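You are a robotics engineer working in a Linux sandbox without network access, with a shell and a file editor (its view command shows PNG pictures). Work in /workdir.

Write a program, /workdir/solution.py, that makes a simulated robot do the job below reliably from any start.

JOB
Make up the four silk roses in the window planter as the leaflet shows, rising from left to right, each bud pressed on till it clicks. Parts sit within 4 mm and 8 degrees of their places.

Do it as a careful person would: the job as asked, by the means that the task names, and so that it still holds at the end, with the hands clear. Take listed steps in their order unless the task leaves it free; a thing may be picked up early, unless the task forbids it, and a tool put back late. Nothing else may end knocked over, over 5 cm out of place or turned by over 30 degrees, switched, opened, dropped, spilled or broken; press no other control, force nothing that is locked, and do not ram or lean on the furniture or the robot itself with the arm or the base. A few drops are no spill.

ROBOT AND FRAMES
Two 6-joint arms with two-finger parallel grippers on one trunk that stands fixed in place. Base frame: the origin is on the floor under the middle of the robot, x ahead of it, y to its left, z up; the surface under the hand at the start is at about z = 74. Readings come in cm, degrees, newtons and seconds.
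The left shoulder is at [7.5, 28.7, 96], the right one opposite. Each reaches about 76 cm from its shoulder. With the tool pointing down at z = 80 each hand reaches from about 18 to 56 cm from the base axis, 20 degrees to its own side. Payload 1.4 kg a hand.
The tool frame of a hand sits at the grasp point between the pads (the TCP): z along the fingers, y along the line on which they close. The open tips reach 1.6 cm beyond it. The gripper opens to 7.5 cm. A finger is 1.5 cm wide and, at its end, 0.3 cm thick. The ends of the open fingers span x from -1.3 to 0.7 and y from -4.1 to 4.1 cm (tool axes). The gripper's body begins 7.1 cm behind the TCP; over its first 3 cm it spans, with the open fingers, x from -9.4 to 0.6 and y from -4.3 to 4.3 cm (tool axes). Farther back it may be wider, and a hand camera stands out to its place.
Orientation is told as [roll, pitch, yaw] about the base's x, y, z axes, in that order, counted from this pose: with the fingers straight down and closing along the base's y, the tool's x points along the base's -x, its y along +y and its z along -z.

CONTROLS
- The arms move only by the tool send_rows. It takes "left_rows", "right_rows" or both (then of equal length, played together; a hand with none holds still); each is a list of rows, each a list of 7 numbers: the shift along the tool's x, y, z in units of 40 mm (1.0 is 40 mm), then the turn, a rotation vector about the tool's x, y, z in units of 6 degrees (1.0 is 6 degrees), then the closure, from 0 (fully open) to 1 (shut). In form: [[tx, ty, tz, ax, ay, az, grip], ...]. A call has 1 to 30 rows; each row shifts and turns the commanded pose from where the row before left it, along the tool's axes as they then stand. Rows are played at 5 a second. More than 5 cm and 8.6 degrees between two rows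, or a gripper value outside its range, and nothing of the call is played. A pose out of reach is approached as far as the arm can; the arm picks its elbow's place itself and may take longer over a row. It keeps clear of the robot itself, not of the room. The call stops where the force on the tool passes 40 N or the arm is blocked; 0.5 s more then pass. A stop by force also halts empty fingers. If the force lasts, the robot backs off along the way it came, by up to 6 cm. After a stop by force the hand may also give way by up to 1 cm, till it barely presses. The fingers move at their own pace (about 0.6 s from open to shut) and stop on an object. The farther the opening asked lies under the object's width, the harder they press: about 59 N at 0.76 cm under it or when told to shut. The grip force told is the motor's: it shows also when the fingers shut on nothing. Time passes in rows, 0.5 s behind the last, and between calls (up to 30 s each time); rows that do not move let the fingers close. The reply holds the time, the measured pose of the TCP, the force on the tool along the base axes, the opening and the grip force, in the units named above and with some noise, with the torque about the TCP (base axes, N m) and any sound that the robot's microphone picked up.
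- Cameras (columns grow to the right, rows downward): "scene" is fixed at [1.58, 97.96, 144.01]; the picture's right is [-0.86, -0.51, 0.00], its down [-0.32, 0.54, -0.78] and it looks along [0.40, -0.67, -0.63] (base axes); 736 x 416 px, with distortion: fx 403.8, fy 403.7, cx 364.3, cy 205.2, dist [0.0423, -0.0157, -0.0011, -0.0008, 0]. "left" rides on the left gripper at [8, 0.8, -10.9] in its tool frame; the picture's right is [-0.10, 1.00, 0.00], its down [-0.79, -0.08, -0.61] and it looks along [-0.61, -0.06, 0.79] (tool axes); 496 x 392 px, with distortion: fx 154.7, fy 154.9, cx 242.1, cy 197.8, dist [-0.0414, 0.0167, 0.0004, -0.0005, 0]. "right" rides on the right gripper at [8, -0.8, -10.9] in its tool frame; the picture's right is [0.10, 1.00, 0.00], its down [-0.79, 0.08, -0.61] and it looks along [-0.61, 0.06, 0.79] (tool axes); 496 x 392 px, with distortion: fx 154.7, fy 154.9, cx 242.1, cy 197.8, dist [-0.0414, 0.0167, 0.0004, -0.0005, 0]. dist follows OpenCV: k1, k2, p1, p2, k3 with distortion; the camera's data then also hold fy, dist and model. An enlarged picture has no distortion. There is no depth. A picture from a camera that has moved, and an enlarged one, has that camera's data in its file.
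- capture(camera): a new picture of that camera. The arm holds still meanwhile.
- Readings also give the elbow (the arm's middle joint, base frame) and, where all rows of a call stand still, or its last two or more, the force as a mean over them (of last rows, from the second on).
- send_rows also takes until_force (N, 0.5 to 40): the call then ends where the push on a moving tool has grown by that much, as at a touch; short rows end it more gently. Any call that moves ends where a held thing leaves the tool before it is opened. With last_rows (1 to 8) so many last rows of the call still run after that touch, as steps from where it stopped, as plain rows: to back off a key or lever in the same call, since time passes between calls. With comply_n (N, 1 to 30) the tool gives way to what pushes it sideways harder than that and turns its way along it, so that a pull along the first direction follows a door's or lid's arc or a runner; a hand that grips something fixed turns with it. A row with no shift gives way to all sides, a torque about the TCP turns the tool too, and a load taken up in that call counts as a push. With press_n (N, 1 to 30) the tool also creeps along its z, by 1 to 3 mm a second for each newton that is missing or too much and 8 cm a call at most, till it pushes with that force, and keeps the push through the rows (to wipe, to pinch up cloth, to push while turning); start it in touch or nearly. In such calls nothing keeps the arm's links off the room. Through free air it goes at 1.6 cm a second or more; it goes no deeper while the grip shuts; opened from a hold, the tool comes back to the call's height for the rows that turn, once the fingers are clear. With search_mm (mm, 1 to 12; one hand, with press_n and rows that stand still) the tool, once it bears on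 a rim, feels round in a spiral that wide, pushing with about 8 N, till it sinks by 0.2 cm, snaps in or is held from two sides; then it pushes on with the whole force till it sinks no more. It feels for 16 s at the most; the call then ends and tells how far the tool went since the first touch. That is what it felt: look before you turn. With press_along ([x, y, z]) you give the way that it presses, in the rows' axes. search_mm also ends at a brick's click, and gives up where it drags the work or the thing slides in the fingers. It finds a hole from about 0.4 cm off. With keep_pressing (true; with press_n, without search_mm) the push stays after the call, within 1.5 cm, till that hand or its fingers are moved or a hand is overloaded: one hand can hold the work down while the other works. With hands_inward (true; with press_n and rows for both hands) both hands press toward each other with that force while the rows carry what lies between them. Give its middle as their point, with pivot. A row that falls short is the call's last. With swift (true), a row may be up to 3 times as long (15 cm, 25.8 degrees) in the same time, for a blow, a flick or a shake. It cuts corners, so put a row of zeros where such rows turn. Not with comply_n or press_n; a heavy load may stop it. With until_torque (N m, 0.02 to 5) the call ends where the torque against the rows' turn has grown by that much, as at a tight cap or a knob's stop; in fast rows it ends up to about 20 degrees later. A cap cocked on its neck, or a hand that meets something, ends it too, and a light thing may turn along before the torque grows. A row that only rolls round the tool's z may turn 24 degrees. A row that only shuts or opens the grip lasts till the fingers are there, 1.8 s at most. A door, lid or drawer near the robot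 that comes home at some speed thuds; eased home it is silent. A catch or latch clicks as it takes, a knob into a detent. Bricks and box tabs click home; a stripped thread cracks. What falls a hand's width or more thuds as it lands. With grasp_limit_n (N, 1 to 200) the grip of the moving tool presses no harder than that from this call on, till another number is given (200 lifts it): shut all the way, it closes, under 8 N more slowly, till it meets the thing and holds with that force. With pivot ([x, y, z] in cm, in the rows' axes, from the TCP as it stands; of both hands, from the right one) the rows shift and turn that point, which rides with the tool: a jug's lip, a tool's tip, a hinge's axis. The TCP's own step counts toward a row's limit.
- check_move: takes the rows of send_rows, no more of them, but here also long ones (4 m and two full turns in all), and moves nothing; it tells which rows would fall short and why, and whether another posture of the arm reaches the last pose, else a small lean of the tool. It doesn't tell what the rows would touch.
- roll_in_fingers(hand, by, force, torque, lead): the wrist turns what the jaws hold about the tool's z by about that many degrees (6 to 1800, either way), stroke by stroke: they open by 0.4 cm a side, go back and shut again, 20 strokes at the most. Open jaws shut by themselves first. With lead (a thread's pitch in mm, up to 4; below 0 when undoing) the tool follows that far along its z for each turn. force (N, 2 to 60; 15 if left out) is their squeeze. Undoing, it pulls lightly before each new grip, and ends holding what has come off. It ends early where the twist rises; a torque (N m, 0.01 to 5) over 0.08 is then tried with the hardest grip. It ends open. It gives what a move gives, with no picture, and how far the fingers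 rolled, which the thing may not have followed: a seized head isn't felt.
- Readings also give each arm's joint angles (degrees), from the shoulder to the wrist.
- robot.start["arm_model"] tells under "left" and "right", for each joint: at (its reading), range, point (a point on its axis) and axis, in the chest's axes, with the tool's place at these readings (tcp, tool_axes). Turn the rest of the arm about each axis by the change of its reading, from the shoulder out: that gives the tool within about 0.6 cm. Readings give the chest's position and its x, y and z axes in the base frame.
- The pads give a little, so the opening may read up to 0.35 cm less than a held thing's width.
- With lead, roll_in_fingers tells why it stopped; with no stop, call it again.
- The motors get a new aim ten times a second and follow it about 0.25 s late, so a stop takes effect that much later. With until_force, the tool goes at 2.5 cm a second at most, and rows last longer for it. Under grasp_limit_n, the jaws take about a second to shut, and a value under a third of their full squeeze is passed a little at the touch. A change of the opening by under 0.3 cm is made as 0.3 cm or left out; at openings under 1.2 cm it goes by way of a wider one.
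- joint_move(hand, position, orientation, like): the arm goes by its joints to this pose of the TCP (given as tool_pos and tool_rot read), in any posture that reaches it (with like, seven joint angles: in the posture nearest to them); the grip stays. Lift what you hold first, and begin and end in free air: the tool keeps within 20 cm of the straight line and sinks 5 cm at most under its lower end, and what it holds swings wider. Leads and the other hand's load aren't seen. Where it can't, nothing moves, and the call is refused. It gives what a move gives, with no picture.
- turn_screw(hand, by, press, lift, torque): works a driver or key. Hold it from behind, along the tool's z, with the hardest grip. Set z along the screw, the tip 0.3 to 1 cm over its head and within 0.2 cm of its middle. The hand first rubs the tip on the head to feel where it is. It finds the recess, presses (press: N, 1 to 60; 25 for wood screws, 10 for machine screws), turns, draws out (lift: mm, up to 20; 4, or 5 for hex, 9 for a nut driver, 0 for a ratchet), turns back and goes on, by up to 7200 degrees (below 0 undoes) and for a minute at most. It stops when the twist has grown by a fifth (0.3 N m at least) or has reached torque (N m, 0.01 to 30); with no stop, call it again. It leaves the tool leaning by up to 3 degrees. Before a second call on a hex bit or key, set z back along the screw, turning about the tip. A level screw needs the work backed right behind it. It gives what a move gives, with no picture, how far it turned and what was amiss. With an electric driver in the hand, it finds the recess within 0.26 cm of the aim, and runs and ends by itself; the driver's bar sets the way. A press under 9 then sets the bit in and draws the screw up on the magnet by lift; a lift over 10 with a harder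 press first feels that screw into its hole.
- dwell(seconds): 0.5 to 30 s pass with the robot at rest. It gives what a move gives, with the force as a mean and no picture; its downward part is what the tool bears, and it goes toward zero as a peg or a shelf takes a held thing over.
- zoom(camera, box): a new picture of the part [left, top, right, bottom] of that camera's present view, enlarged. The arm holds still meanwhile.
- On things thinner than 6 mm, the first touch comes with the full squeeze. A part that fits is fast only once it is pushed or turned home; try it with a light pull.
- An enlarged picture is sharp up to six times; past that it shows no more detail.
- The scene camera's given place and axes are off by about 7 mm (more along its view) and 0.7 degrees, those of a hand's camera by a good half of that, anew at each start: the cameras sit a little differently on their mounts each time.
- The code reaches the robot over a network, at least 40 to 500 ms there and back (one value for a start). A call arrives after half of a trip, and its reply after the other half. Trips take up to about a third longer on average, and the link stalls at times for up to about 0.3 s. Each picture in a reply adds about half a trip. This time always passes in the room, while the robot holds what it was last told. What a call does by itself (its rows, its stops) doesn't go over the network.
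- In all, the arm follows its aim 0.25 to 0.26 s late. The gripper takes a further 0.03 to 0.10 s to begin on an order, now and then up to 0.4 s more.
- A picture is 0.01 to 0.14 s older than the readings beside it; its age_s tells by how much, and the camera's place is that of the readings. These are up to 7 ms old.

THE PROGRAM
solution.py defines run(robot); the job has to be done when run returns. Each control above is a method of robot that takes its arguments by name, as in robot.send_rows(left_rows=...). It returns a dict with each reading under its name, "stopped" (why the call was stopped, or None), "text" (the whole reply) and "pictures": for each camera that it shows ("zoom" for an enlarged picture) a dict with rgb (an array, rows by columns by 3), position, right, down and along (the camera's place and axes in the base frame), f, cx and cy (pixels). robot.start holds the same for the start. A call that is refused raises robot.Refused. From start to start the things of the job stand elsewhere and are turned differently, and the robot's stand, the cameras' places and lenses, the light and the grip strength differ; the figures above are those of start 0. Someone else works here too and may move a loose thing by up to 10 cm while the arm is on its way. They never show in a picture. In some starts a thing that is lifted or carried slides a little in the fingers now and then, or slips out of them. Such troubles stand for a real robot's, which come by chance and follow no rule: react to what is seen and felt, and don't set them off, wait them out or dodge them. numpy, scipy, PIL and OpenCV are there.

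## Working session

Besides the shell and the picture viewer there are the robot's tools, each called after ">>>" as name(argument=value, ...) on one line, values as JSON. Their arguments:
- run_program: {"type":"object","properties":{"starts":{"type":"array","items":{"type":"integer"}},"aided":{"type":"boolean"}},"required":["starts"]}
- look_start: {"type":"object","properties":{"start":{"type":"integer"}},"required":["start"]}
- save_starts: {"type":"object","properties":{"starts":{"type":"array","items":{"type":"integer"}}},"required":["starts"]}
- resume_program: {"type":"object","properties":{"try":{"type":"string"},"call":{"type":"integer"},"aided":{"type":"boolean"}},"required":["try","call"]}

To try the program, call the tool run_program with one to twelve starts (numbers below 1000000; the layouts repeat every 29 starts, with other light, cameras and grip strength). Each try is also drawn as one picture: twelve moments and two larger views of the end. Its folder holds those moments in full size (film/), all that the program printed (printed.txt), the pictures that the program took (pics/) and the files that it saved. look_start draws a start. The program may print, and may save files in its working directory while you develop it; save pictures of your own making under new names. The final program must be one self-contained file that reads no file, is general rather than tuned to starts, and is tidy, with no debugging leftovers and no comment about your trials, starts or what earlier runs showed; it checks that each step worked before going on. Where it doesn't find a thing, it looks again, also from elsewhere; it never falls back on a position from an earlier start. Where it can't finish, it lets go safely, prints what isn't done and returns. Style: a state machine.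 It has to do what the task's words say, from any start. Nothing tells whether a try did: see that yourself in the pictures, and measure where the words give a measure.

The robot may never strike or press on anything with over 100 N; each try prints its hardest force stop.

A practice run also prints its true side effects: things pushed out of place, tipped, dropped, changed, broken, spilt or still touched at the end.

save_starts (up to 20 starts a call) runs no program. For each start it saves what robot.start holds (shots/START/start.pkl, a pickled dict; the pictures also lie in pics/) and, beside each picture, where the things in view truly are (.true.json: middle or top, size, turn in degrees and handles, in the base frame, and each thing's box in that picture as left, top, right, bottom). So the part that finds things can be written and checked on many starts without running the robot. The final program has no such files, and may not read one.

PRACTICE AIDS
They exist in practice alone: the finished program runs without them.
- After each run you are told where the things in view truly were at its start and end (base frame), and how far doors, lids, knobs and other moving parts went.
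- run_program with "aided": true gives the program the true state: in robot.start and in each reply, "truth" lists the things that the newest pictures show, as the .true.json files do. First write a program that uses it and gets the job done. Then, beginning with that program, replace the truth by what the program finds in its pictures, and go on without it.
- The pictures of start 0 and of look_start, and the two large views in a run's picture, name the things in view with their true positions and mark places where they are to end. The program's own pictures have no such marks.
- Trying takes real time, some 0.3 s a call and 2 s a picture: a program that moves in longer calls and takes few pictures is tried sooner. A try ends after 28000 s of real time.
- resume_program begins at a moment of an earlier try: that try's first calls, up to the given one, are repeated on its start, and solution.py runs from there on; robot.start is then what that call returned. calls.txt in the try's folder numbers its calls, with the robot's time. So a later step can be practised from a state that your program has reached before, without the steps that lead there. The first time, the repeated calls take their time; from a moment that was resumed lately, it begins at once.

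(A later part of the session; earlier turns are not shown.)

```bash
cd /workdir && cat src/80_job.py
```

```text
# ---------------------------------------------------------------------------------------------
# The job, as a state machine
# ---------------------------------------------------------------------------------------------

# Postures (degrees) that show the whole table and move every joint widely.
SURVEY_POSTURES = {
    "left": [(40, 15, 80, 65, 20, 35), (55, 25, 70, 65, 15, 80), (60, 10, 85, 75, 0, 0), (35, 30, 60, 80, 5, -35),
             (45, 20, 80, 50, -15, -40), (70, -10, 120, 65, 35, -70), (20, -20, 130, 20, -20, -65),
             (-15, 25, 90, 30, 40, -75), (-45, 20, 80, 70, -35, -85), (-30, -5, 95, 80, -20, -40),
             (-55, 15, 90, 75, -40, 85), (0, -20, 120, 55, 25, 80), (-20, 5, 120, 35, 0, -20),
             (30, 0, 125, 45, 10, 55)],
    "right": [(-70, -15, 125, 80, -40, 80), (-25, 10, 85, 70, 0, 0), (-45, -15, 115, 60, -25, -80),
              (-15, 0, 95, 75, -30, -25), (30, -15, 125, 20, -25, -80), (30, 30, 60, 65, -40, -90),
              (40, 35, 65, 75, 35, -70), (60, -20, 125, 75, 25, -60), (55, 5, 95, 70, 40, 85),
              (45, 5, 110, 15, 30, 75), (35, 30, 65, 75, -5, 75), (20, 40, 85, 35, 0, 0), (0, 15, 115, 35, -10, -30)]}
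PARKED = {"left": np.r_[60 * DEG, TUCKED], "right": np.r_[-40 * DEG, TUCKED]}
HOLD_SPREAD = [0.06, 0.1, 0.06, 0.15, 0.15, 0.15]
GRIP_FORCES = {CALYX: 12, RING: 12, BUD: 40}


class State(Enum):
    SURVEY = auto()
    CHOOSE = auto()
    SEARCH = auto()
    PICK = auto()
    CARRY = auto()
    SET_DOWN = auto()
    AIM = auto()
    THREAD = auto()
    PRESS = auto()
    RELEASE = auto()
    RECOVER = auto()
    FINISH = auto()
    DONE = auto()


class Job:
    def __init__(self, robot):
        self.robot, self.arms = robot, [Arm(robot, side) for side in SHOULDER]
        self.arms[0].other, self.arms[1].other = self.arms[::-1]
        self.world = World()
        self.planner = Planner(self.world, self.arms)
        self.state = State.SURVEY
        self.arm = self.part = self.rose = self.grasp = self.target = None
        self.setbacks = 0                # since a part was last fitted

    def run(self):
        while self.state is not State.DONE:
            checkpoint(self)  #DEV
            try:
                self.state = getattr(self, self.state.name.lower())()
            except (Trouble, self.robot.Refused) as trouble:
                print(f"{self.state.name.lower()}: {trouble}")
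                self.state = State.RECOVER

    # Shared moves and looks

    def travel(self, arm, q):
        if abs(q - arm.q).max() > DEG:
            arm.follow(self.planner.route(arm, q), 2.5 if arm.part else 3.0)

    def park(self, arm):
        self.travel(arm, PARKED[arm.side])

    def go_to_see(self, arm, point, distance, slope, **options):
        cost, tool = self.planner.viewpoint(arm, point, distance, slope, **options)
        if cost == np.inf:
            raise Trouble(f"the {arm.side} hand finds no place to look from")
        self.travel(arm, arm.model.joints(tool))

    def tour(self):
        views = []
        for arm in self.arms:
            for posture in (*np.radians(SURVEY_POSTURES[arm.side]), PARKED[arm.side]):
                arm.follow(np.linspace(arm.q, posture, 20)[1:], 3.0)
                views += [arm.zoom(box) for box in WIDE_BOXES if posture is not PARKED[arm.side]]
        return views

    def open_steps(self):
        """Shape, colour and rose of each part that is still to be fitted, in the leaflet's order."""
        return [(part.shape, part.colour, index % 4) for index, part in enumerate(self.world.parts)
                if len(self.world.rose(index % 4)) <= index // 4]

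    # States

    def survey(self):
        """Calibrates the arms and maps the table."""
        right, world = self.arms[1], self.world
        right.follow(np.linspace(right.q, PARKED["right"], 20)[1:], 3.0)
        views, models = self.tour(), [arm.model for arm in self.arms]
        _, spots = calibrate_arms(models, views)
        level = levelling(spots)
        for model in models:
            own = [view for view in views if view.model is model]
            model.move_world(level)
            balance_white(model, own)
            own[0].refresh()
            calibrate_fingers(model, [own[::2], own[1::2]])
        for view in views:
            view.refresh()
        world.find_leaflet(transform(level, spots))
        world.find_rack(views)
        world.find_trays(views)
        world.find_planter(views)
        world.find_stems(views)
        world.find_parts(views)
        world.find_room()
        return State.CHOOSE

    def choose(self):
        """Chooses the next part, the hand that takes it, and the grasp."""
        if not self.open_steps():
            return State.FINISH
        shape, colour, self.rose = self.open_steps()[0]
        parts = [part for part in self.world.placed() if (part.shape, part.colour, part.rose) == (shape, colour, None)]
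        if not parts:
            return State.SEARCH
        cost, self.part, self.arm, self.grasp = self.planner.best_grasp(parts, self.rose)
        note('choose', self.part, self.part.middle, 'tilt', angle_between(self.part.T[:3, 2], Z) / DEG, self.arm.side, cost)  #DEV
        if cost == np.inf:
            raise Trouble(f"no hand can take the {self.part}")
        return State.PICK

    def search(self):
        return State.FINISH

    def pick(self):
        """Comes down on the part, looking twice on the way, grips it and lifts it."""
        arm, part, views = self.arm, self.part, []
        self.park(arm.other)
        arm.closure = 1 - open_width(part.shape) / FULL_OPEN
        self.travel(arm, arm.model.joints(shifted(part.T @ self.grasp, HOVER * Z)))
        for height in (HOVER / 2 + 0.5, 0):
            views.append(arm.look(transform(part.T, part.shape.skin), 1.5))
            if not self.world.confirm(part, views):
                raise Trouble(f"the {part} is no longer where it was")
            if height:
                arm.poise(shifted(part.T @ self.grasp, height * Z), 0.15)
        arm.line(part.T @ self.grasp, 0.5)
        note('at grasp', (inverse(part.T @ self.grasp) @ arm.tool)[:3, 3])  #DEV
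        arm.grip(GRIP_FORCES.get(part.shape, 25))
        note('gripped', arm.opening, (inverse(part.T @ self.grasp) @ arm.tool)[:3, 3])  #DEV
        arm.part, arm.hold, part.T = part, inverse(arm.tool) @ part.T, None
        arm.line(shifted(arm.tool, HOVER * Z))
        self.see_hold(arm, [arm.look(transform(arm.held, part.shape.skin), 1.5)])
        return State.CARRY

    def see_hold(self, arm, views):
        """Measures how the part sits in the fingers, from the hand's own view and any others."""
        part, pieces, T = arm.part, arm.part.shape.pieces(arm.part.colour, arm.hold), arm.tool
        middle = transform(arm.hold, part.shape.middle)
        views = [self.world.clean(view, transform(arm.held, part.shape.marrow), [part.colour]) for view in views]
        for view in views:
            fit = locate(pieces, T, view, HOLD_SPREAD[:3])
            note(' see', fit, transform(fit.T - T, middle))  #DEV
            if fit.agreement < 0.4:
                raise Trouble(f"the {part} doesn't show in the hand")
            if view is views[0]:
                T = shifted(T, transform(fit.T - T, middle))
            else:
                view.eye = view.eye - transform(fit.T - T, middle)
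        fit = fit_outline(pieces, T, views, HOLD_SPREAD, slack=0.5)
        note('hold', fit, rotvec((inverse(arm.tool) @ fit.T)[:3, :3]) / DEG, 'at', transform(inverse(arm.tool) @ fit.T @ arm.hold, part.shape.grip_heights[0] * Z))  #DEV
        arm.hold = inverse(arm.tool) @ fit.T @ arm.hold

    def carry(self):
        """Brings the part over its rose, where the other hand watches, or else over a free spot."""
        arm, part = self.arm, self.part
        self.target, final = self.planner.best_place(arm, self.rose)
        note('carry', final, self.target[:3, 3], arm.model.joints(self.target @ inverse(arm.hold)) / DEG)  #DEV
        if not final:
            self.park(arm.other)
            self.travel(arm, arm.model.joints(shifted(self.target, HOVER * Z) @ inverse(arm.hold)))
            return State.SET_DOWN
        hover = shifted(self.target, (seat_depth(part.shape) + MOUTH_GAP) * Z) @ inverse(arm.hold)
        mouth = self.world.mouth(self.rose)[:3, 3]
        if self.planner.gaps(arm.other, arm.other.tool, FULL_OPEN, other_tool=arm.tool).min() < 99:
            self.travel(arm, np.r_[arm.model.joints(hover)[0], TUCKED])
        self.go_to_see(arm.other, mouth + Z, 20, 28 * DEG, unlike=[(hover @ arm.model.camera_in_tool())[:3, 3]],
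                       but=self.world.rose(self.rose), other_tool=np.array([hover, arm.tool]))
        self.travel(arm, arm.model.joints(shifted(hover, 0.8 * Z)))
        arm.poise(hover, 0.2)
        return State.AIM

    def set_down(self):
        """Sets the part down on the table and checks where it stands."""
        arm, part = self.arm, self.part
        for height in (0.0, -0.4, -0.7, -1.0):
            lag = arm.lower(shifted(self.target, height * Z))
            note('down', height, lag, arm.force)  #DEV
            if lag > 0.45:
                break
        self.let_go(arm, HOVER)
        if not self.world.confirm(part, [arm.look(transform(part.T, part.shape.skin), 2.0)]):
            raise Trouble(f"the {part} has not stayed as it was set down")
        return State.CHOOSE

    def let_go(self, arm, lift):
        part, T, tool = arm.part, arm.held, arm.tool
        arm.relax()
        part.T, arm.part = T, None
        arm.open(open_width(part.shape))
        arm.line(shifted(tool, lift * Z))

    def aim(self):
        """Lines the part up with its socket or stem, both seen in the same two pictures."""
        arm, part, world = self.arm, self.part, self.world
        for _ in range(4):
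            points = np.vstack([transform(arm.held, part.shape.skin), world.mouth(self.rose)[:3, 3] - 3 * Z])
            views = [hand.look(points, 1.5) for hand in (arm, arm.other)]
            self.see_hold(arm, views)
            offset = world.rose_offset(self.rose, part, arm.held, views)
            if offset is None:
                raise Trouble(f"the place for the {part} doesn't show")
            seats, R = shifted(self.planner.seats(part, self.rose), offset), arm.held[:3, :3]
            self.target = seats[(seats[:, :3, 0] @ R[:, 0]).argmax()]
            if part.shape is not SPRIG:
                self.target[:3, :3] = swing(R[:, 2], Z) @ R
            hover = shifted(self.target, (seat_depth(part.shape) + MOUTH_GAP) * Z)
            shift, turn = norm((hover - arm.held)[:3, 3]), norm(rotvec(hover[:3, :3].T @ R))
            note('aim off', (hover - arm.held)[:3, 3], turn / DEG)  #DEV
            arm.poise(hover @ inverse(arm.hold), 0.09)
            if shift < 0.8 and turn < 5 * DEG:
                return State.THREAD
        raise Trouble(f"the {part} can't be lined up")

    def thread(self):
        """Lowers the part onto its seat in steps. Where it lags it is caught, and a tremble may free it."""
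        arm, depth = self.arm, seat_depth(self.part.shape)
        for height in [*(h for h in depth - np.array([0.7, 1.3, 2.2, 3.7, 5.2, 6.4]) if h > 0.2), -0.3]:
            goal = shifted(self.target, height * Z)
            lag = arm.lower(goal)
            note('thread', height - depth, (arm.held - goal)[:3, 3], arm.force)  #DEV
            if lag > 0.45 and height > 0:
                lag = arm.lower(goal, settle=True)
                note(' tremble', (arm.held - goal)[:3, 3], arm.force)  #DEV
            if lag > 0.45:
                break
        if self.part.shape is BUD and height + lag < depth - 0.2:
            return State.PRESS
        if height + lag > 0.45:
            arm.poise(shifted(self.target, (depth + MOUTH_GAP) * Z) @ inverse(arm.hold), 0.3)
            raise Trouble(f"the {self.part} is caught {height + lag:.1f} cm above its seat")
        return State.RELEASE

    def press(self):
        """Presses the bud down, harder and harder, till it clicks."""
        arm = self.arm
        arm.goal = arm.q
        for force in range(6, 33, 3):
            arm.bear(-force * Z)
            note('press', force, (arm.held - self.target)[:3, 3], arm.force, arm.opening)  #DEV
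            if "click" in arm.heard:
                break
        arm.bear(0 * Z)
        return State.RELEASE

    def release(self):
        """Lets go, and checks that the part sits where it should."""
        arm, part = self.arm, self.part
        self.let_go(arm, seat_depth(part.shape) + MOUTH_GAP)
        part.T = pose(self.target[:3, :3], self.planner.seats(part, self.rose)[0, :3, 3])
        points = np.vstack([transform(part.T, part.shape.skin), part.T[:3, 3] - 3 * Z])
        offset = self.world.rose_offset(self.rose, part, part.T, [hand.look(points, 1.5) for hand in (arm, arm.other)])
        note('sits', offset)  #DEV
        part.rose = self.rose
        self.setbacks = 0
        return State.CHOOSE

    def recover(self):
        self.setbacks += 1
        if self.setbacks > 2:
            return State.DONE
        return State.AIM if self.arm.part else State.CHOOSE

    def finish(self):
        for arm in self.arms:
            self.park(arm)
        return State.DONE


def run(robot):
    Job(robot).run()
```

```bash
cd /workdir && cat src/20_view.py src/25_shapes.py
```

```text
# ---------------------------------------------------------------------------------------------
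# Pictures
# ---------------------------------------------------------------------------------------------

FULL_OPEN = 7.5
# Sections through a finger: tool z, its x from and to, its thickness. First all that it fills,
# then its tip as the hand's camera sees it.
FINGER_SECTIONS = [(1.6, -0.55, 0.58, 0.33), (-0.8, -2.7, 0.58, 1.1), (-2.9, -5.0, 0.58, 2.5),
                   (-4.6, -9.3, 0.58, 4.0), (-7.0, -9.3, 0.58, 4.0)]
TIP_SECTIONS = [(1.6, -0.47, 0.55, 0.27), (-0.85, -2.48, 0.55, 0.76), (-2.9, -5.0, 0.55, 1.54)]
PLAIN, GREEN, YELLOW, PINK, RED, VIOLET, WOOD, PALE, DARK, HIDDEN = range(10)
# Hue from and to (degrees), saturation from and to, once the table has been made grey.
COLOUR_RANGES = {WOOD: (18, 40, 0.24, 0.62), PALE: (50, 76, 0.14, 0.42), YELLOW: (39, 58, 0.42, 1.01),
                 GREEN: (72, 160, 0.2, 1.01), PINK: (-50, -11, 0.22, 1.01), RED: (-11, 10, 0.5, 1.01),
                 VIOLET: (-130, -60, 0.17, 1.01)}


def finger_pieces(opening, sections):
    pieces = []
    for sign in (-1, 1):
        cuts = [[(x, sign * (opening / 2 + y), z) for x in (x0, x1) for y in (0, thick)]
                for z, x0, x1, thick in sections]
        pieces += [np.array(a + b) for a, b in zip(cuts, cuts[1:])]
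    return pieces


def gripper_pieces(opening):
    """The fingers and the gripper's body as convex pieces in the tool frame."""
    return [corners([-9.4, -5.0, -9.0], [0.6, 5.0, -6.3]), corners([-7.4, -3.0, -15.0], [-1.4, 3.0, -9.0]),
            *finger_pieces(opening, FINGER_SECTIONS)]


def camera_pose(picture):
    u, _, v = np.linalg.svd(np.array([picture["right"], picture["down"], picture["along"]]).T)
    return pose(u @ v, picture["position"])


class View:
    """An enlarged picture from a hand's camera; other_hand is the other arm's model, joints and opening."""

    def __init__(self, model, picture, opening, other_hand):
        self.model, self.opening, self.other_hand = model, opening, other_hand
        self.rgb = np.ascontiguousarray(picture["rgb"], np.uint8)
        self.f, self.centre = picture["f"], np.array([picture["cx"], picture["cy"]])
        self.K = np.array([[self.f, 0, self.centre[0]], [0, self.f, self.centre[1]], [0, 0, 1]])
        self.size = np.array(self.rgb.shape[1::-1])
        self.q = joints_for(model.side, camera_pose(picture) @ inverse(CAMERA_MOUNT[model.side]))
        self.refresh()

    def refresh(self):
        """Works out the camera's pose and each pixel's colour class from the arm's present model."""
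        self.T = self.model.camera(self.q)
        self.eye, self.tool = self.T[:3, 3], self.model.tool(self.q)
        balanced = cv2.GaussianBlur(self.rgb.astype(np.float32), (0, 0), 0.8) / self.model.white.astype(np.float32)
        hue, saturation, value = cv2.split(cv2.cvtColor(balanced, cv2.COLOR_RGB2HSV))
        hue = (hue + 180) % 360 - 180
        self.labels = np.zeros(hue.shape, np.uint8)
        for colour, (h0, h1, s0, s1) in COLOUR_RANGES.items():
            self.labels[(hue >= h0) & (hue < h1) & (saturation >= s0) & (saturation < s1)] = colour
        self.labels[(hue >= 26) & (hue < 40) & (saturation >= 0.62)] = YELLOW
        self.labels[saturation * value < 6] = PLAIN
        model, q, opening = self.other_hand
        hands = ((self.tool, self.opening), (model.tool(q), opening))
        self.hide([transform(T, piece) for T, width in hands for piece in gripper_pieces(width)])

    def hide(self, pieces):
        margin = 2 * int(self.f / 250) + 3
        covered = cv2.dilate(self.silhouette(pieces), np.ones((margin, margin))) > 0
        self.labels = np.where(covered, HIDDEN, self.labels)

    def without(self, pieces):
        """A copy in which nothing counts that lies before or behind the convex pieces."""
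        view = copy.copy(self)
        view.hide(pieces)
        return view

    def with_brass(self):
        """A copy in which all shades of brass count as yellow."""
        view = copy.copy(self)
        view.labels = np.where(self.labels == WOOD, YELLOW, self.labels)
        return view

    def thickened(self, colour, pixels):
        """A copy in which the colour reaches so many pixels farther."""
        view = copy.copy(self)
        near = cv2.distanceTransform((self.labels != colour).astype(np.uint8), cv2.DIST_L2, 3) < pixels + 0.4
        view.labels = np.where(near, colour, self.labels)
        return view

    def project(self, points):
        """Pixels of points; those behind the camera come out far off the picture."""
        local = (points - self.eye) @ self.T[:3, :3]
        return local[..., :2] / np.maximum(local[..., 2:], 0.05) * self.f + self.centre

    def depth(self, points):
        return (points - self.eye) @ self.T[:3, 2]

    def rays(self, pixels):
        flat = (np.asarray(pixels, float) - self.centre) / self.f
        return unit(np.concatenate([flat, np.ones(flat.shape[:-1] + (1,))], -1) @ self.T[:3, :3].T)

    def on_level(self, pixels, z):
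        rays = self.rays(pixels)
        return self.eye + rays * (z - self.eye[2]) / np.minimum(rays[..., 2:], -1e-3)

    def contains(self, pixels, margin=0):
        inside = (pixels >= margin) & (pixels <= self.size - 1 - margin)
        return inside[..., 0] & inside[..., 1]

    def lookup(self, image, pixels, outside):
        inside = self.contains(pixels)
        spots = (pixels * inside[..., None] + 0.5).astype(int)
        return np.where(inside, image[spots[..., 1], spots[..., 0]], outside)

    def label_at(self, points):
        return self.lookup(self.labels, self.project(points), HIDDEN)

    def silhouette(self, pieces):
        mask = np.zeros(self.size[::-1], np.uint8)
        for piece in pieces:
            if self.depth(piece).max() > 1:
                pixels = np.rint(np.clip(self.project(piece), -2e4, 2e4) * 8).astype(np.int32)
                cv2.fillConvexPoly(mask, cv2.convexHull(pixels), 1, shift=3)
        return mask


# ---------------------------------------------------------------------------------------------
# The kit's parts. Each has its origin at the middle of its foot and z along its hole.
# ---------------------------------------------------------------------------------------------

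@dataclass
class Piece:
    """A convex piece of a thing, its colour, and how far its true outline may be from this one."""
    points: np.ndarray
    colour: int
    roughness: float


def above(pieces, height):
    """What shows of an upright thing's pieces above a height."""
    return [Piece(np.maximum(piece.points, [-np.inf, -np.inf, height]), piece.colour, piece.roughness)
            for piece in pieces if piece.points[:, 2].max() > height + 0.1]


def leaf(heading, root, tip, width, arch, peak):
    """A blade from root to tip (each radius and height), as two convex halves."""
    s = np.linspace(0, 1, 11)[:, None]
    root, tip = np.array([root[0], 0, root[1]]), np.array([tip[0], 0, tip[1]])
    face = np.cross(unit(tip - root), Y)
    rib = root + s * (tip - root) + arch * 4 * s * (1 - s) * face
    half = (width / 2 * np.sin(np.pi * s ** peak) + 0.02) * Y
    blade = np.stack([rib - half, rib - 0.04 * face, rib + half], 1) @ about(2, heading).T
    return [blade[:6].reshape(-1, 3), blade[5:].reshape(-1, 3)]


class Shape:
    """A turned body (convex profiles of radius and height) with any leaves set evenly round it."""

    def __init__(self, name, profiles, roughness, grip_width, grip_heights, leaves=0, **blade):
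        self.name, self.roughness, self.leaves = name, roughness, leaves
        self.grip_width, self.grip_heights = grip_width, grip_heights
        self.body = [lathe(profile) for profile in profiles]
        self.blades = [half for k in range(leaves) for half in leaf(2 * np.pi * (k / leaves + 0.25), **blade)]
        self.radii, self.heights = np.concatenate(profiles).T
        self.height = self.heights.max()
        self.middle = self.height / 2 * Z
        rings = [(self.radius_at(z), z) for z in np.linspace(0, self.height, int(self.height / 0.35) + 1)]
        self.core = np.concatenate([lathe([(r, z)], int(r * 14) + 3) for r, z in rings])
        self.skin = np.concatenate([self.core, *self.blades])
        self.extent = norm(self.skin - self.middle).max()
        ribs = [half[7::9] for half in self.blades]
        self.marrow = np.concatenate([thinned(self.core * 0.95 + 0.05 * self.middle, 24), *ribs, *ribs])
        around = self.core + 0.7 * unit(self.core - np.clip(self.core, 0.8 * Z, (self.height - 0.8) * Z))
        self.halo = thinned(around[cKDTree(self.skin).query(around)[0] > 0.5], 24)

    def radius_at(self, z):
        return np.interp(z, self.heights, self.radii)

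    def pieces(self, colour, T=np.eye(4)):
        return ([Piece(transform(T, points), colour, self.roughness) for points in self.body]
                + [Piece(transform(T, points), colour, 0.07) for points in self.blades])

    def attitudes(self):
        """Rotations that cover every way in which it can lie."""
        step = np.pi / np.ceil(np.pi / min(1.3 / self.extent, 18 * DEG))
        spins = np.arange(0, 2 * np.pi / self.leaves, step) if self.leaves else [0]
        angles = [(heading, tilt, spin) for tilt in np.arange(0, np.pi + 0.01, step) for spin in spins
                  for heading in np.linspace(0, 2 * np.pi, int(2 * np.pi * abs(np.sin(tilt)) / step) + 2)[:-1]]
        return Rotation.from_euler("ZYZ", angles).as_matrix()


SPIKE = 7.2                              # a stem's thin end, from its collar to its tip


def stem_shape(name, length):
    collar = length - SPIKE
    return Shape(name, [[(0.25, 0), (0.395, 0.2), (0.395, collar - 0.6)],
                        [(0.395, collar - 0.6), (0.59, collar - 0.2), (0.59, collar)],
                        [(0.215, collar), (0.215, length - 0.2), (0.15, length - 0.06), (0.03, length)]],
                 0.035, 0.43, [length - 3.0, length - 5.0])


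STEMS = [stem_shape(f"{name} stem", 13.2 + 2 * i) for i, name in enumerate(("short", "middle", "tall", "tallest"))]
SPRIG = Shape("leaf sprig", [[(0.54, 0), (0.54, 4.0)]], 0.035, 1.08, [3.1], leaves=2,
              root=(0.46, 0.48), tip=(4.2, 2.01), width=2.14, arch=0.265, peak=0.93)
CALYX = Shape("calyx", [[(0.6, 0), (0.88, 0.35), (0.9, 1.6)]], 0.035, 3.3, [1.25], leaves=5,
              root=(0.9, 1.39), tip=(1.8, 1.17), width=0.55, arch=0.04, peak=0.65)
RING = Shape("petal ring", [[(0.95, 0), (2.03, 0.6), (2.56, 1.1), (2.8, 2.15), (2.57, 2.39)]], 0.1, 5.6, [2.0])
BUD = Shape("bud", [[(0.82, 0), (1.18, 0.6), (1.37, 1.1), (1.57, 2.2), (1.54, 3.46), (1.37, 3.59)]], 0.06, 3.1, [2.8])
ROSE_COLOURS = [YELLOW, PINK, RED, VIOLET]                          # from left to right
COLOUR_NAMES = {GREEN: "", YELLOW: "yellow ", PINK: "pink ", RED: "red ", VIOLET: "violet "}

PLANTER_HALF = np.array([16.0, 4.0])
SOCKETS = np.array([[x, 0.0, 5.0] for x in (-12, -4, 4, 12)])       # from left to right
SOCKET_RIMS = [Piece(lathe([(0.9, -0.14), (0.9, 0)]) + socket, YELLOW, 0.04) for socket in SOCKETS]
SOCKET_DEPTH = 3.6
SEATS = {SPRIG: SPIKE, CALYX: 3.2, RING: 1.6, BUD: 1.0}             # how far each part's foot sits below the tip
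LEAF_HEADING = 50 * DEG                                             # a sprig's turn against the planter
RACK_HALF = np.array([9.0, 3.0])
RACK_HOLES = np.array([[x, 0.0, 0.8] for x in (-6.75, -2.25, 2.25, 6.75)])
TRAY_HALVES = np.array([(13.2, 2.6), (12.3, 2.6), (10.9, 3.05)])
PLANTER_HEIGHT, RACK_HEIGHT, TRAY_HEIGHT, PIN_HEIGHT = 5.0, 3.5, 1.2, 1.1


# ---------------------------------------------------------------------------------------------
# Fitting a thing's outline to pictures
# ---------------------------------------------------------------------------------------------

def outline(view, pieces, T):
    """Points on the visible outline of the pieces at T, their outward normals in the picture, and their piece."""
    placed = [transform(T, piece.points) for piece in pieces]
    points, normals, owners = [np.zeros((0, 3))], [np.zeros((0, 2))], [np.zeros(0, int)]
    for index, piece in enumerate(placed):
        pixels = view.project(piece)
        if view.depth(piece).min() < 2 or (pixels.max(0) < 0).any() or (pixels.min(0) > view.size).any():
            continue
        hull = cv2.convexHull(pixels.astype(np.float32), returnPoints=False).ravel()
        following = np.r_[hull[1:], hull[0]]
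        edges = pixels[following] - pixels[hull]
        ends = np.cumsum(norm(edges))
        along = np.arange(1.0, ends[-1], 3.0)
        edge = np.searchsorted(ends, along)
        back = ((ends[edge] - along) / norm(edges)[edge])[:, None]
        points.append(piece[hull[edge]] * back + piece[following[edge]] * (1 - back))
        normals.append(edges[edge, ::-1] * [1, -1])
        owners.append(np.full(len(edge), index))
    points, normals, owners = map(np.concatenate, (points, normals, owners))
    pixels, normals = view.project(points), unit(normals)
    beyond = pixels + 2.5 * normals
    seen = view.contains(pixels, 4) & (view.lookup(view.silhouette(placed), beyond, 0) == 0)
    for spots in (beyond, pixels - 2.5 * normals):
        seen &= view.lookup(view.labels, spots, HIDDEN) != HIDDEN
    return points[seen], normals[seen], owners[seen]


def edge_offsets(view, pixels, normals, colours, reach):
    """How far out along each normal its colour ends (pixels), and whether it does so within reach."""
    steps = np.arange(-reach - 4, reach + 5)
    labels = view.lookup(view.labels, pixels[:, None] + normals[:, None] * steps[:, None], HIDDEN)
    own = labels == colours[:, None]
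    inside, outside = np.cumsum(own, 1), np.cumsum(~own & (labels != HIDDEN), 1)
    places = steps[3:-3] + 0.5
    clarity = np.minimum(inside[:, 3:-3] - inside[:, :-6], outside[:, 6:] - outside[:, 3:-3])
    best = (clarity - 1.5 * abs(places) / (reach + 2)).argmax(1)
    fine = places[best, None] + np.arange(-4, 4.1, 0.5)
    spots = (pixels[:, None] + normals[:, None] * fine[..., None]).astype(np.float32)
    profile = cv2.remap(view.rgb, spots[..., 0], spots[..., 1], cv2.INTER_LINEAR, borderMode=cv2.BORDER_REPLICATE)
    change = ndimage.gaussian_filter1d(profile.astype(float), 1.2, axis=1, order=1, mode="nearest")
    slope = (change * unit(change[:, 5:13].sum(1, keepdims=True))).sum(-1)
    weight = np.maximum(slope - 0.6 * slope.max(1, keepdims=True), 0) + 1e-9
    return (fine * weight).sum(1) / weight.sum(1), clarity[np.arange(len(best)), best] >= 2


@dataclass
class Fit:
    T: np.ndarray
    found: np.ndarray                    # for each view, the length of outline that lies on an edge
    sought: np.ndarray                   # for each view, the length of outline in sight
    doubt: float                         # how far off its place may still be

    @property
    def agreement(self):
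        return self.found.sum() / (self.sought.sum() + 0.5)

    @property
    def merit(self):
        return self.found.sum() * self.agreement ** 3


def fit_outline(pieces, T, views, spread, slack=0.6, steps=7, blur=0.03):
    """Moves pose T till the pieces' outline lies on edges in the views, sought up to slack away.

    spread tells how far T may be off: three turns about its own axes, then three shifts along the base's.
    blur tells how well the views agree with each other.
    """
    pivot = np.concatenate([piece.points for piece in pieces]).mean(0)
    colours, roughness = np.array([(piece.colour, piece.roughness) for piece in pieces]).T
    start, prior = T, np.diag(np.asarray(spread, float) ** -2)
    for step in range(steps):
        search = max(slack * 0.7 ** step, 0.1)
        centre, R = transform(T, pivot), T[:3, :3]
        H = prior.copy()
        g = -prior @ np.r_[rotvec(start[:3, :3].T @ R), centre - transform(start, pivot)]
        lengths = np.zeros((2, len(views)))
        for k, view in enumerate(views):
            points, normals, owners = outline(view, pieces, T)
            if len(points) < 5:
                continue
            pixels = view.project(points)
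            outward = np.c_[normals, -(normals * (pixels - view.centre)).sum(1) / view.f] @ view.T[:3, :3].T
            pixel, outward = view.depth(points) / view.f / norm(outward), unit(outward)
            noise = np.sqrt(roughness[owners] ** 2 + (0.5 * pixel) ** 2 + blur ** 2)
            reach = int(max(search, 2 * noise.max()) / np.median(pixel)) + 1
            offsets, found = edge_offsets(view, pixels, normals, colours[owners], reach)
            gaps = offsets * pixel
            weight = found / noise ** 2 / (1 + (gaps / np.maximum(2 * noise, search / 2)) ** 2) ** 2
            weight *= min(1.0, 20 / len(points))
            J = np.c_[np.cross(points - centre, outward) @ R, outward]
            H += J.T @ (J * weight[:, None])
            g += J.T @ (weight * gaps)
            lengths[:, k] = 3 * (pixel * found / (1 + (gaps / noise / 2) ** 4)).sum(), 3 * pixel.sum()
        move = np.linalg.solve(H, g)
        R = R @ rot(move[:3])
        T = pose(R, centre + move[3:] - R @ pivot)
    return Fit(T, *lengths, np.sqrt(np.linalg.eigvalsh(np.linalg.inv(H)[3:, 3:])[-1]))


def locate(pieces, T, view, turns=(1e-4, 1e-4, 1e-4), reach=1.6):
    """Fits the pieces to one view, after trying all shifts up to reach across the line of sight."""
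    points, normals, owners = outline(view, pieces, T)
    if len(points) > 5:
        points, normals, owners = (values[::len(values) // 150 + 1] for values in (points, normals, owners))
        colours, roughness = np.array([(piece.colour, piece.roughness) for piece in pieces])[owners].T
        shifts = lattice([-reach, -reach, 0], [reach, reach, 0], 0.1) @ swing(Z, points.mean(0) - view.eye).T
        pixels = view.project(points + shifts[:, None])
        band = normals * ((0.1 + roughness) * view.f / view.depth(points))[:, None]
        inner, outer = (view.lookup(view.labels, pixels + side * band, HIDDEN) for side in (-1, 1))
        scores = ((inner == colours) & (outer != colours) & (outer != HIDDEN)).mean(1)
        T = shifted(T, shifts[(scores - 0.08 * (norm(shifts) / reach) ** 2).argmax()])
    return fit_outline(pieces, T, [view], [*turns, 0.15, 0.15, 0.15], slack=0.4)


def offset_between(pieces, views, others, other_views):
    """How much farther than thought the other pieces lie from the first, or None if that can't be seen.

    Both are found in each picture, so that an error in its camera's place drops out.
    """
    directions, offsets = [], []
    middle = np.concatenate([piece.points for piece in others]).mean(0)
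    for view, other_view in zip(views, other_views):
        fits = locate(pieces, np.eye(4), view), locate(others, np.eye(4), other_view)
        note(' pair', *fits, fits[0].T[:3, 3], fits[1].T[:3, 3], 'sight', middle - view.eye)  #DEV
        if any(fit.agreement < 0.4 for fit in fits):
            return None
        level = unit(np.cross(middle - view.eye, Z))
        for direction in (level, 0.35 * np.cross(level, unit(middle - view.eye))):
            directions.append(direction)
            offsets.append(direction @ (fits[1].T - fits[0].T)[:3, 3])
    offset = np.linalg.lstsq(directions, offsets, rcond=None)[0]
    note(' offset', offset, 'res', norm(directions @ offset - offsets))  #DEV
    return offset if norm(directions @ offset - offsets) < 0.15 else None
```

```bash
cd /workdir && cat src/50_world.py
```

```text
# ---------------------------------------------------------------------------------------------
# The map of the table
# ---------------------------------------------------------------------------------------------

class Block:
    """A box, from low to high in the frame T."""

    def __init__(self, T, low, high):
        self.T, self.low, self.high = T, np.array(low, float), np.array(high, float)
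        self.corners = transform(T, corners(low, high))

    def distance(self, points):
        beyond = abs(transform(inverse(self.T), points) - (self.low + self.high) / 2) - (self.high - self.low) / 2
        return norm(np.maximum(beyond, 0)) + np.minimum(beyond.max(-1), 0)

    def crossed(self, starts, ends):
        """Whether the lines from starts to ends pass through it."""
        starts, ends = transform(inverse(self.T), starts), transform(inverse(self.T), ends)
        a, b = ((side - starts) / (ends - starts + 1e-9) for side in (self.low, self.high))
        return np.maximum(np.minimum(a, b).max(-1), 0) < np.minimum(np.maximum(a, b).min(-1), 1)


@dataclass(eq=False)
class Part:
    shape: Shape
    colour: int
    T: np.ndarray = None                 # None while it is lost or in a hand
    rose: int = None                     # which rose it is part of, once it sits there

    def __str__(self):
        return COLOUR_NAMES[self.colour] + self.shape.name

    @property
    def middle(self):
        return transform(self.T, self.shape.middle)

    def pieces(self):
        return self.shape.pieces(self.colour)


STANDING = [1e-4, 1e-4, 0.3, 0.6, 0.6, 0.3]                        # spreads for fit_outline
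LEANING = [1.5 * DEG, 1.5 * DEG, 1e-4, 0.5, 0.5, 0.15]
ANYHOW = [0.4, 0.4, 0.4, 0.6, 0.6, 0.6]
RESTARTS = [about(1, np.pi), *(about(axis, angle * DEG) for angle in (30, -30) for axis in range(3)), about(1, np.pi)]
ROBOT_BLOCKS = [Block(np.eye(4), [-20, -42, 0], [15, 42, 87]), Block(np.eye(4), [-12, -8, 0], [8, 8, 200])]


def colour_share(labels, colour):
    """For labels (views by places), how far the views agree that each place has the colour."""
    yes = (labels == colour).sum(0)
    no = ((labels == PLAIN) | (labels == WOOD) & (colour != WOOD)).sum(0)
    return yes / (yes + 1.5 * no + 0.8) * (yes > 1)


def plan_view(views, z, cell, low=WORK_LOW, high=WORK_HIGH):
    """A grid over the table at height z, and each view's labels on it."""
    x, y = np.meshgrid(*(np.arange(a, b, cell) for a, b in zip(low, high)), indexing="ij")
    grid = np.stack([x, y, np.full(x.shape, z)], -1)
    labels = np.full((len(views), *x.shape), HIDDEN, np.uint8)
    for view, own in zip(views, labels):
        to_camera = view.T[:3, :3].T @ np.array([cell * Y, cell * X, grid[0, 0] - view.eye]).T
        warped = cv2.warpPerspective(view.labels, view.K @ to_camera, x.shape[::-1], borderValue=HIDDEN,
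                                     flags=cv2.INTER_NEAREST | cv2.WARP_INVERSE_MAP)
        depth = x * view.T[0, 2] + y * view.T[1, 2] + view.depth(z * Z)
        np.copyto(own, warped, where=(depth > 2) & (depth < 62))
    return grid, labels


def match_figure(share, grid, centres, half):
    """Finds rectangles of these half sizes and centres, in a row from left to right, in a plan view.

    Returns how well they stand out and their pose on the table.
    """
    cell = norm(grid[1, 0] - grid[0, 0])
    steps = np.arange(-int(15 / cell), int(15 / cell) + 1) * cell
    offsets = np.stack(np.meshgrid(steps, steps, indexing="ij"), -1)
    best = -1, None
    for R in about(2, np.arange(-150, -29, 2) * DEG):
        beyond = np.min([np.maximum(*(abs(offsets @ R[:2, :2] - centre) - half).T).T for centre in centres], 0)
        inside, border = np.clip(0.5 - beyond / cell, 0, 1), (beyond > 0) & (beyond < 1.2)
        kernel = (inside / inside.sum() - 0.6 * border / border.sum()).astype(np.float32)
        scores = cv2.filter2D(share.astype(np.float32) ** 2, -1, kernel, borderType=cv2.BORDER_REPLICATE)
        if scores.max() > best[0]:
            best = scores.max(), pose(R, [*grid.reshape(-1, 3)[scores.argmax(), :2], TABLE_Z])
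    return best


def best_views(views, point, count):
    """Views that show the point large, from directions that differ."""
    views = [view for view in views if view.label_at(point) != HIDDEN]
    merit = np.array([view.f ** 0.5 / norm(point - view.eye) for view in views])
    chosen = []
    while len(chosen) < min(count, len(views)):
        chosen.append(views[merit.argmax()])
        merit[merit.argmax()] = -1
        merit *= [min(0.3 + angle_between(view.eye - point, chosen[-1].eye - point), 1) for view in views]
    return chosen


def guess_poses(shape, anchors, share, grid):
    """A few unlike poses, each with its score, in which the shape just fills the places that have its colour."""
    cell, origin = norm(grid[1, 0, 0] - grid[0, 0, 0]), grid[0, 0, 0]
    turns, anchor = shape.attitudes(), shape.body[0].mean(0)
    strides = np.array(share.strides) // share.itemsize
    inside, outside = (np.rint((points - anchor) @ turns.swapaxes(1, 2) / cell).astype(int) @ strides
                       for points in (shape.marrow, shape.halo))
    scores = np.array([share.take(inside + index, mode="clip").mean(1)
                       - share.take(outside + index, mode="clip").mean(1) / 2
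                       for index in np.rint((anchors - origin) / cell).astype(int) @ strides])
    lowest = anchors[:, 2:] + (turns[:, 2] @ (shape.skin - anchor).T).min(1) - TABLE_Z
    scores *= (lowest > -0.6) & (lowest < PLANTER_HEIGHT + 0.5)
    poses, scores, guesses = pose(turns, anchors[scores.argmax(0)] - turns @ anchor), scores.max(0), []
    for kind in (turns[:, 2, 2] > 0.999, turns[:, 2, 2] < -0.999, True, True, True):
        best = (scores * kind).argmax()
        guesses.append((scores[best], shape, poses[best]))
        scores = scores * (angle_between(turns[:, :, 2], turns[best, :, 2]) > 35 * DEG)
    return guesses


class World:
    """Where things are."""

    def __init__(self):
        self.parts = [Part(shape, GREEN) for shape in STEMS + [SPRIG] * 4 + [CALYX] * 4]
        self.parts += [Part(shape, colour) for shape in (RING, BUD) for colour in ROSE_COLOURS]
        self.planter = self.rack = self.leaflet = self.table = None
        self.trays = []

    def placed(self, but=()):
        return [part for part in self.parts if part.T is not None and part not in but]

    def rose(self, index):
        """The parts that sit on this rose, from the stem up."""
        return [part for part in self.parts if part.rose == index]

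    def mouth(self, index):
        """Where the rose's next part goes in or on: the rim of its socket, or the tip of its stem."""
        height = STEMS[index].height - SOCKET_DEPTH if self.rose(index) else 0
        return self.planter.T @ pose(np.eye(3), SOCKETS[index] + height * Z)

    def set_planter(self, T):
        for part in self.placed():
            if part.rose is not None:
                part.T = T @ inverse(self.planter.T) @ part.T
        self.planter = Block(T, [*-PLANTER_HALF, 0], [*PLANTER_HALF, PLANTER_HEIGHT])

    def clearance(self, points, but=(), far=8.0, table=True):
        """How far the points are from the table and all that is on it, up to far."""
        flat = points.reshape(-1, 3)
        gaps = np.minimum(flat[:, 2] - TABLE_Z * table, far)
        for block in (self.planter, self.rack, self.leaflet, *self.trays, *ROBOT_BLOCKS):
            near = ((flat > block.corners.min(0) - far) & (flat < block.corners.max(0) + far)).all(1)
            gaps[near] = np.minimum(gaps[near], block.distance(flat[near]))
        skins = [transform(part.T, part.shape.skin) for part in self.placed(but)]
        if skins:
            gaps = np.minimum(gaps, cKDTree(np.concatenate(skins)).query(flat, eps=0.03, distance_upper_bound=far)[0])
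        return gaps.reshape(points.shape[:-1])

    def clean(self, view, points, colours, but=(), around=1.0):
        """The view without what hides the points, or has one of the colours and lies behind them."""
        middle = points.mean(0)
        sight, size = middle - view.eye, norm(points - middle).max()
        cover = [block.corners for block in (self.planter, self.rack, *self.trays)
                 if block.crossed(view.eye, points + 0.3 * Z).any()]
        if {GREEN, YELLOW} & set(colours):
            cover.append(self.planter.corners[1::2])
        for part in self.placed(but):
            line = part.middle - view.eye
            overlap = angle_between(line, sight) < part.shape.extent / norm(line) + (size + around) / norm(sight)
            if overlap and (part.colour in colours or norm(line) < norm(sight)):
                cover += [transform(part.T, piece.points) for piece in part.pieces()]
        return view.without(cover)

    def find_room(self):
        """The table surely reaches over all that lies between the things on it."""
        feet = [block.corners[::2] for block in (self.planter, self.rack, *self.trays)]
        hull = cv2.convexHull(np.vstack(feet + [part.middle for part in self.placed()])[:, :2].astype(np.float32))
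        spots = lattice([*WORK_LOW, TABLE_Z], [*WORK_HIGH, TABLE_Z], 1.5)
        self.table = spots[[cv2.pointPolygonTest(hull, spot[:2], True) > 1.5 for spot in spots]]

    def free_spots(self, part, count):
        """Bare places on the table, first those that both arms reach well."""
        room = self.clearance(self.table + Z, [part], far=9.0, table=False)
        reach = np.max([norm((self.table - shoulder)[:, :2]) for shoulder in SHOULDER.values()], 0)
        merit, spots = room - 0.25 * np.maximum(reach - 46, 0), []
        for _ in range(count):
            spots.append(self.table[merit.argmax()])
            merit = merit - np.maximum(9 - norm(self.table - spots[-1]), 0)
        return spots

    def find_leaflet(self, spots):
        """The leaflet leans back by 30 degrees; most spots that the pictures share lie on its print."""
        spots = spots[(spots[:, 2] > TABLE_Z + 2) & (spots[:, 0] > 45)] - TABLE_Z * Z
        best = 0
        for R in about(2, np.arange(-45, 45, 0.5) * DEG) @ about(1, 30 * DEG):
            local = spots @ R
            depth = np.median(local[:, 0])
            flat = abs(local[:, 0] - depth) < 0.5
            if flat.sum() > max(best, 40):
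                best, across = flat.sum(), local[flat, 1]
                across = max((across[abs(across - y) < 21] for y in np.median(across) + np.arange(-15, 16)), key=len)
                right, left = np.percentile(across, [0.5, 99.5])
                half = max(left - right, 82 - (left - right)) / 2
                foot = R @ [depth, (left + right) / 2, depth * np.tan(30 * DEG)] + TABLE_Z * Z
                self.leaflet = Block(pose(R, foot), [-0.2, -half, -1], [8, half, 35])

    def find_rack(self, views):
        """Finds the rack by the row of stems in it."""
        layers = [plan_view(views, TABLE_Z + z, 0.25) for z in (4.5, 5.5, 6.5, 8, 10)]
        share = np.mean([colour_share(labels, GREEN) for _, labels in layers], 0)
        score, T = match_figure(share, layers[0][0], RACK_HOLES[:, :2], 0.3)
        if score > 0.08:
            self.rack = Block(T, [*-RACK_HALF, 0], [*RACK_HALF, RACK_HEIGHT])

    def find_trays(self, views):
        grid, labels = plan_view(views, TABLE_Z + TRAY_HEIGHT, 0.3)
        share, self.trays = colour_share(labels, WOOD), []
        for half in TRAY_HALVES:
            for block in (self.rack, *self.trays):
                share[block.distance(grid) < 0.4] = 0
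            score, T = match_figure(share, grid, [0], half)
            if score > 0.3:
                self.trays.append(Block(T, [*-half - 0.1, 0], [*half + 0.1, TRAY_HEIGHT]))

    def find_planter(self, views):
        """Finds the planter by its four brass sockets."""
        grid, labels = plan_view(views, TABLE_Z + PLANTER_HEIGHT, 0.3)
        brass = colour_share(np.where(labels == GREEN, PLAIN, labels), YELLOW)
        _, T = match_figure(brass, grid, SOCKETS[:, :2], 0.85)
        near = {view for socket in transform(T, SOCKETS[::3]) for view in best_views(views, socket, 4)}
        fit = fit_outline(SOCKET_RIMS, T, [view.with_brass() for view in views if view in near], STANDING, slack=0.8)
        if fit.agreement > 0.45:
            self.set_planter(fit.T)
        return fit.agreement > 0.45

    def find_stems(self, views):
        """Finds which stem stands in which hole of the rack."""
        fits = []
        holes = transform(self.rack.T, RACK_HOLES)
        for k, hole in enumerate(holes):
            line = hole + np.outer([4, 12, 19], Z)
            others = [lathe([(0.6, 0), (0.7, STEMS[-1].height)]) + other for other in np.delete(holes, k, 0)]
            near = [self.clean(view, line, [GREEN]).without(others) for view in best_views(views, line[1], 6)]
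            fits.append([fit_outline(above(stem.pieces(GREEN), RACK_HEIGHT), pose(np.eye(3), hole), near, LEANING)
                         for stem in STEMS])
        self.dbg=fits  #DEV
        order = max(itertools.permutations(fits), key=lambda rows: sum(row[k].merit for k, row in enumerate(rows)))
        for k, row in enumerate(order):
            if row[k].agreement > 0.35:
                self.parts[k].T = row[k].T
                self.parts[k].dbg=row[k],near  #DEV

    def forget_missing(self, views):
        """Forgets the places of loose parts that the views show to be bare."""
        for part in self.placed():
            if part.rose is None and part.shape not in STEMS:
                points = transform(part.T, part.shape.marrow[:30])
                labels = np.array([self.clean(view, points, [part.colour], [part]).label_at(points)
                                   for view in best_views(views, part.middle, 4) if norm(view.eye - part.middle) < 50])
                if np.isin(labels, (PLAIN, WOOD)).sum() > 20 + 2.5 * (labels == part.colour).sum():
                    part.T = None

    def find_parts(self, views, held=()):
        """Looks in the views for all parts whose places aren't known."""
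        for colour in (GREEN, *ROSE_COLOURS):
            lost = [part for part in self.parts if part.T is None and part.colour == colour and part not in held]
            for spot in self.unexplained(views, colour) if lost else ():
                while lost and self.recognise(views, spot, lost):
                    lost = [part for part in lost if part.T is None]

    def unexplained(self, views, colour):
        """Places where the views agree on the colour, though nothing known lies there."""
        known = [transform(part.T, piece.points) for part in self.placed() for piece in part.pieces()]
        views = [view.without([self.planter.corners, self.rack.corners, *known]) for view in views]
        share = 0
        for height in (0.5, 1.1, 2.0, 3.0, 5.7, 7.0):
            grid, labels = plan_view(views, TABLE_Z + height, 0.35)
            share = np.maximum(share, colour_share(labels, colour) * (self.leaflet.distance(grid) > 0.8))
        share = ndimage.gaussian_filter(share, 0.7)
        peaks = (share > 0.42) & (share == ndimage.maximum_filter(share, 13))
        spots = []
        for spot in grid[peaks][np.argsort(-share[peaks])]:
            if all(norm(spot - other) > 2.5 for other in spots):
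                spots.append(spot)
        return spots[:24]

    def recognise(self, views, spot, lost):
        """Tries the lost parts (all of one colour) in every attitude near the spot, and places the best."""
        colour, cell = lost[0].colour, 0.3
        shapes = list(dict.fromkeys(part.shape for part in lost))
        foot = np.r_[spot[:2], TABLE_Z + 0.6]
        views = [self.clean(view, np.array([foot + 3 * Z, foot + 8 * Z]), [colour], around=4)
                 for view in best_views(views, foot + 2 * Z, 10)]
        views = [view for view in views if not self.planter.crossed(view.eye, foot)]
        extent = max(shape.extent for shape in shapes)
        low, high = spot[:2] - 1.5 * extent - 2.5, spot[:2] + 1.5 * extent + 2.5
        bold = [view.thickened(colour, 0.18 * view.f / view.depth(foot)) for view in views]
        layers = [plan_view(bold, TABLE_Z + z, cell, low, high) for z in np.arange(-0.6, 2 * extent + 6, cell)]
        grid = np.stack([places for places, _ in layers], 2)
        share = ndimage.gaussian_filter(np.stack([colour_share(labels, colour) for _, labels in layers], 2), 0.5)
        near = share * (norm(grid[..., :2] - spot[:2]) < 2.5)
        solid = grid[near > max(0.4, 0.8 * near.max())]
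        if len(solid) < 3:
            return False
        guesses = [guess for shape in shapes for guess in guess_poses(shape, thinned(solid, 90), share, grid)]
        enough = max(0.25, 0.8 * max(score for score, _, _ in guesses))
        fits = [(self.fit_loose(shape, colour, T, views[:5]), shape) for score, shape, T in guesses if score > enough]
        for turn in RESTARTS if fits else ():
            fit, shape = max(fits, key=lambda pair: pair[0].merit)
            turned = fit.T @ pose(turn, shape.middle - turn @ shape.middle)
            fits.append((self.fit_loose(shape, colour, turned, views[:5]), shape))
            if fit.agreement > 0.8:
                break
        fits = [(fit, shape) for fit, shape in fits if fit.agreement > 0.6 and fit.doubt < 0.15
                and abs(self.clearance(transform(fit.T, shape.skin)).min()) < 0.7]
        if fits:
            fit, shape = max(fits, key=lambda pair: pair[0].merit)
            part = next(part for part in lost if part.shape is shape)
            part.T = fit.T
            part.dbg = fit, views  #DEV
        return bool(fits)

    def fit_loose(self, shape, colour, T, views, but=()):
        """Fits a part that lies about; one that is nearly upright is taken to stand if it fits as well so."""
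        views = [self.clean(view, transform(T, shape.marrow), [colour], but) for view in views]
        fit = fit_outline(shape.pieces(colour), T, views, ANYHOW, slack=min(0.2 * shape.extent, 0.8), steps=9)
        if shape not in STEMS and angle_between(fit.T[:3, 2], Z) < 12 * DEG:
            R = swing(fit.T[:3, 2], Z) @ fit.T[:3, :3]
            upright = pose(R, transform(fit.T, shape.middle) - shape.middle)
            standing = fit_outline(shape.pieces(colour), upright, views, STANDING, slack=0.2, steps=3)
            if standing.agreement > fit.agreement - 0.06:
                return standing
        return fit

    def confirm(self, part, views):
        """Measures a loose part's pose anew, or forgets it if the last view doesn't show the part there."""
        points = transform(part.T, part.shape.marrow)
        views = [self.clean(view, points, [part.colour], [part]) for view in views]
        tilt = 0.12 if angle_between(part.T[:3, 2], Z) > 8 * DEG else 1.5 * DEG
        fit = fit_outline(part.pieces(), part.T, views, [tilt, tilt, 0.2, 0.5, 0.5, 0.1], slack=0.7)
        note('confirm', fit, transform(fit.T, part.shape.middle) - part.middle)  #DEV
        part.T = fit.T if fit.found[-1] > 0.45 * fit.sought[-1] + 0.5 else None
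        return part.T is not None

    def rose_offset(self, index, part, T, views):
        """How far the rose is from its place on the map, if the part is at T; None if the views don't tell."""
        rose, pieces = [own for own in self.rose(index) if own is not part], part.shape.pieces(part.colour, T)
        base = [piece for own in rose for piece in own.shape.pieces(own.colour, own.T)]
        mouth = self.mouth(index)[:3, 3]
        part_views = [self.clean(view, transform(T, part.shape.marrow), [part.colour], [part]) for view in views]
        if rose:
            base = above(base, mouth[2] - SPIKE - 0.7)
            views = [self.clean(view, np.array([mouth, mouth - SPIKE * Z]), [own.colour for own in rose], [part, *rose])
                     for view in views]
        else:
            base = [replace(SOCKET_RIMS[index], points=transform(self.planter.T, SOCKET_RIMS[index].points))]
            views = [self.clean(view, mouth[None], [], [part]).with_brass() for view in views]
        return offset_between(pieces, part_views, base,
                              [view.without([piece.points for piece in above(pieces, TABLE_Z + PLANTER_HEIGHT)])
                               for view in views])
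```

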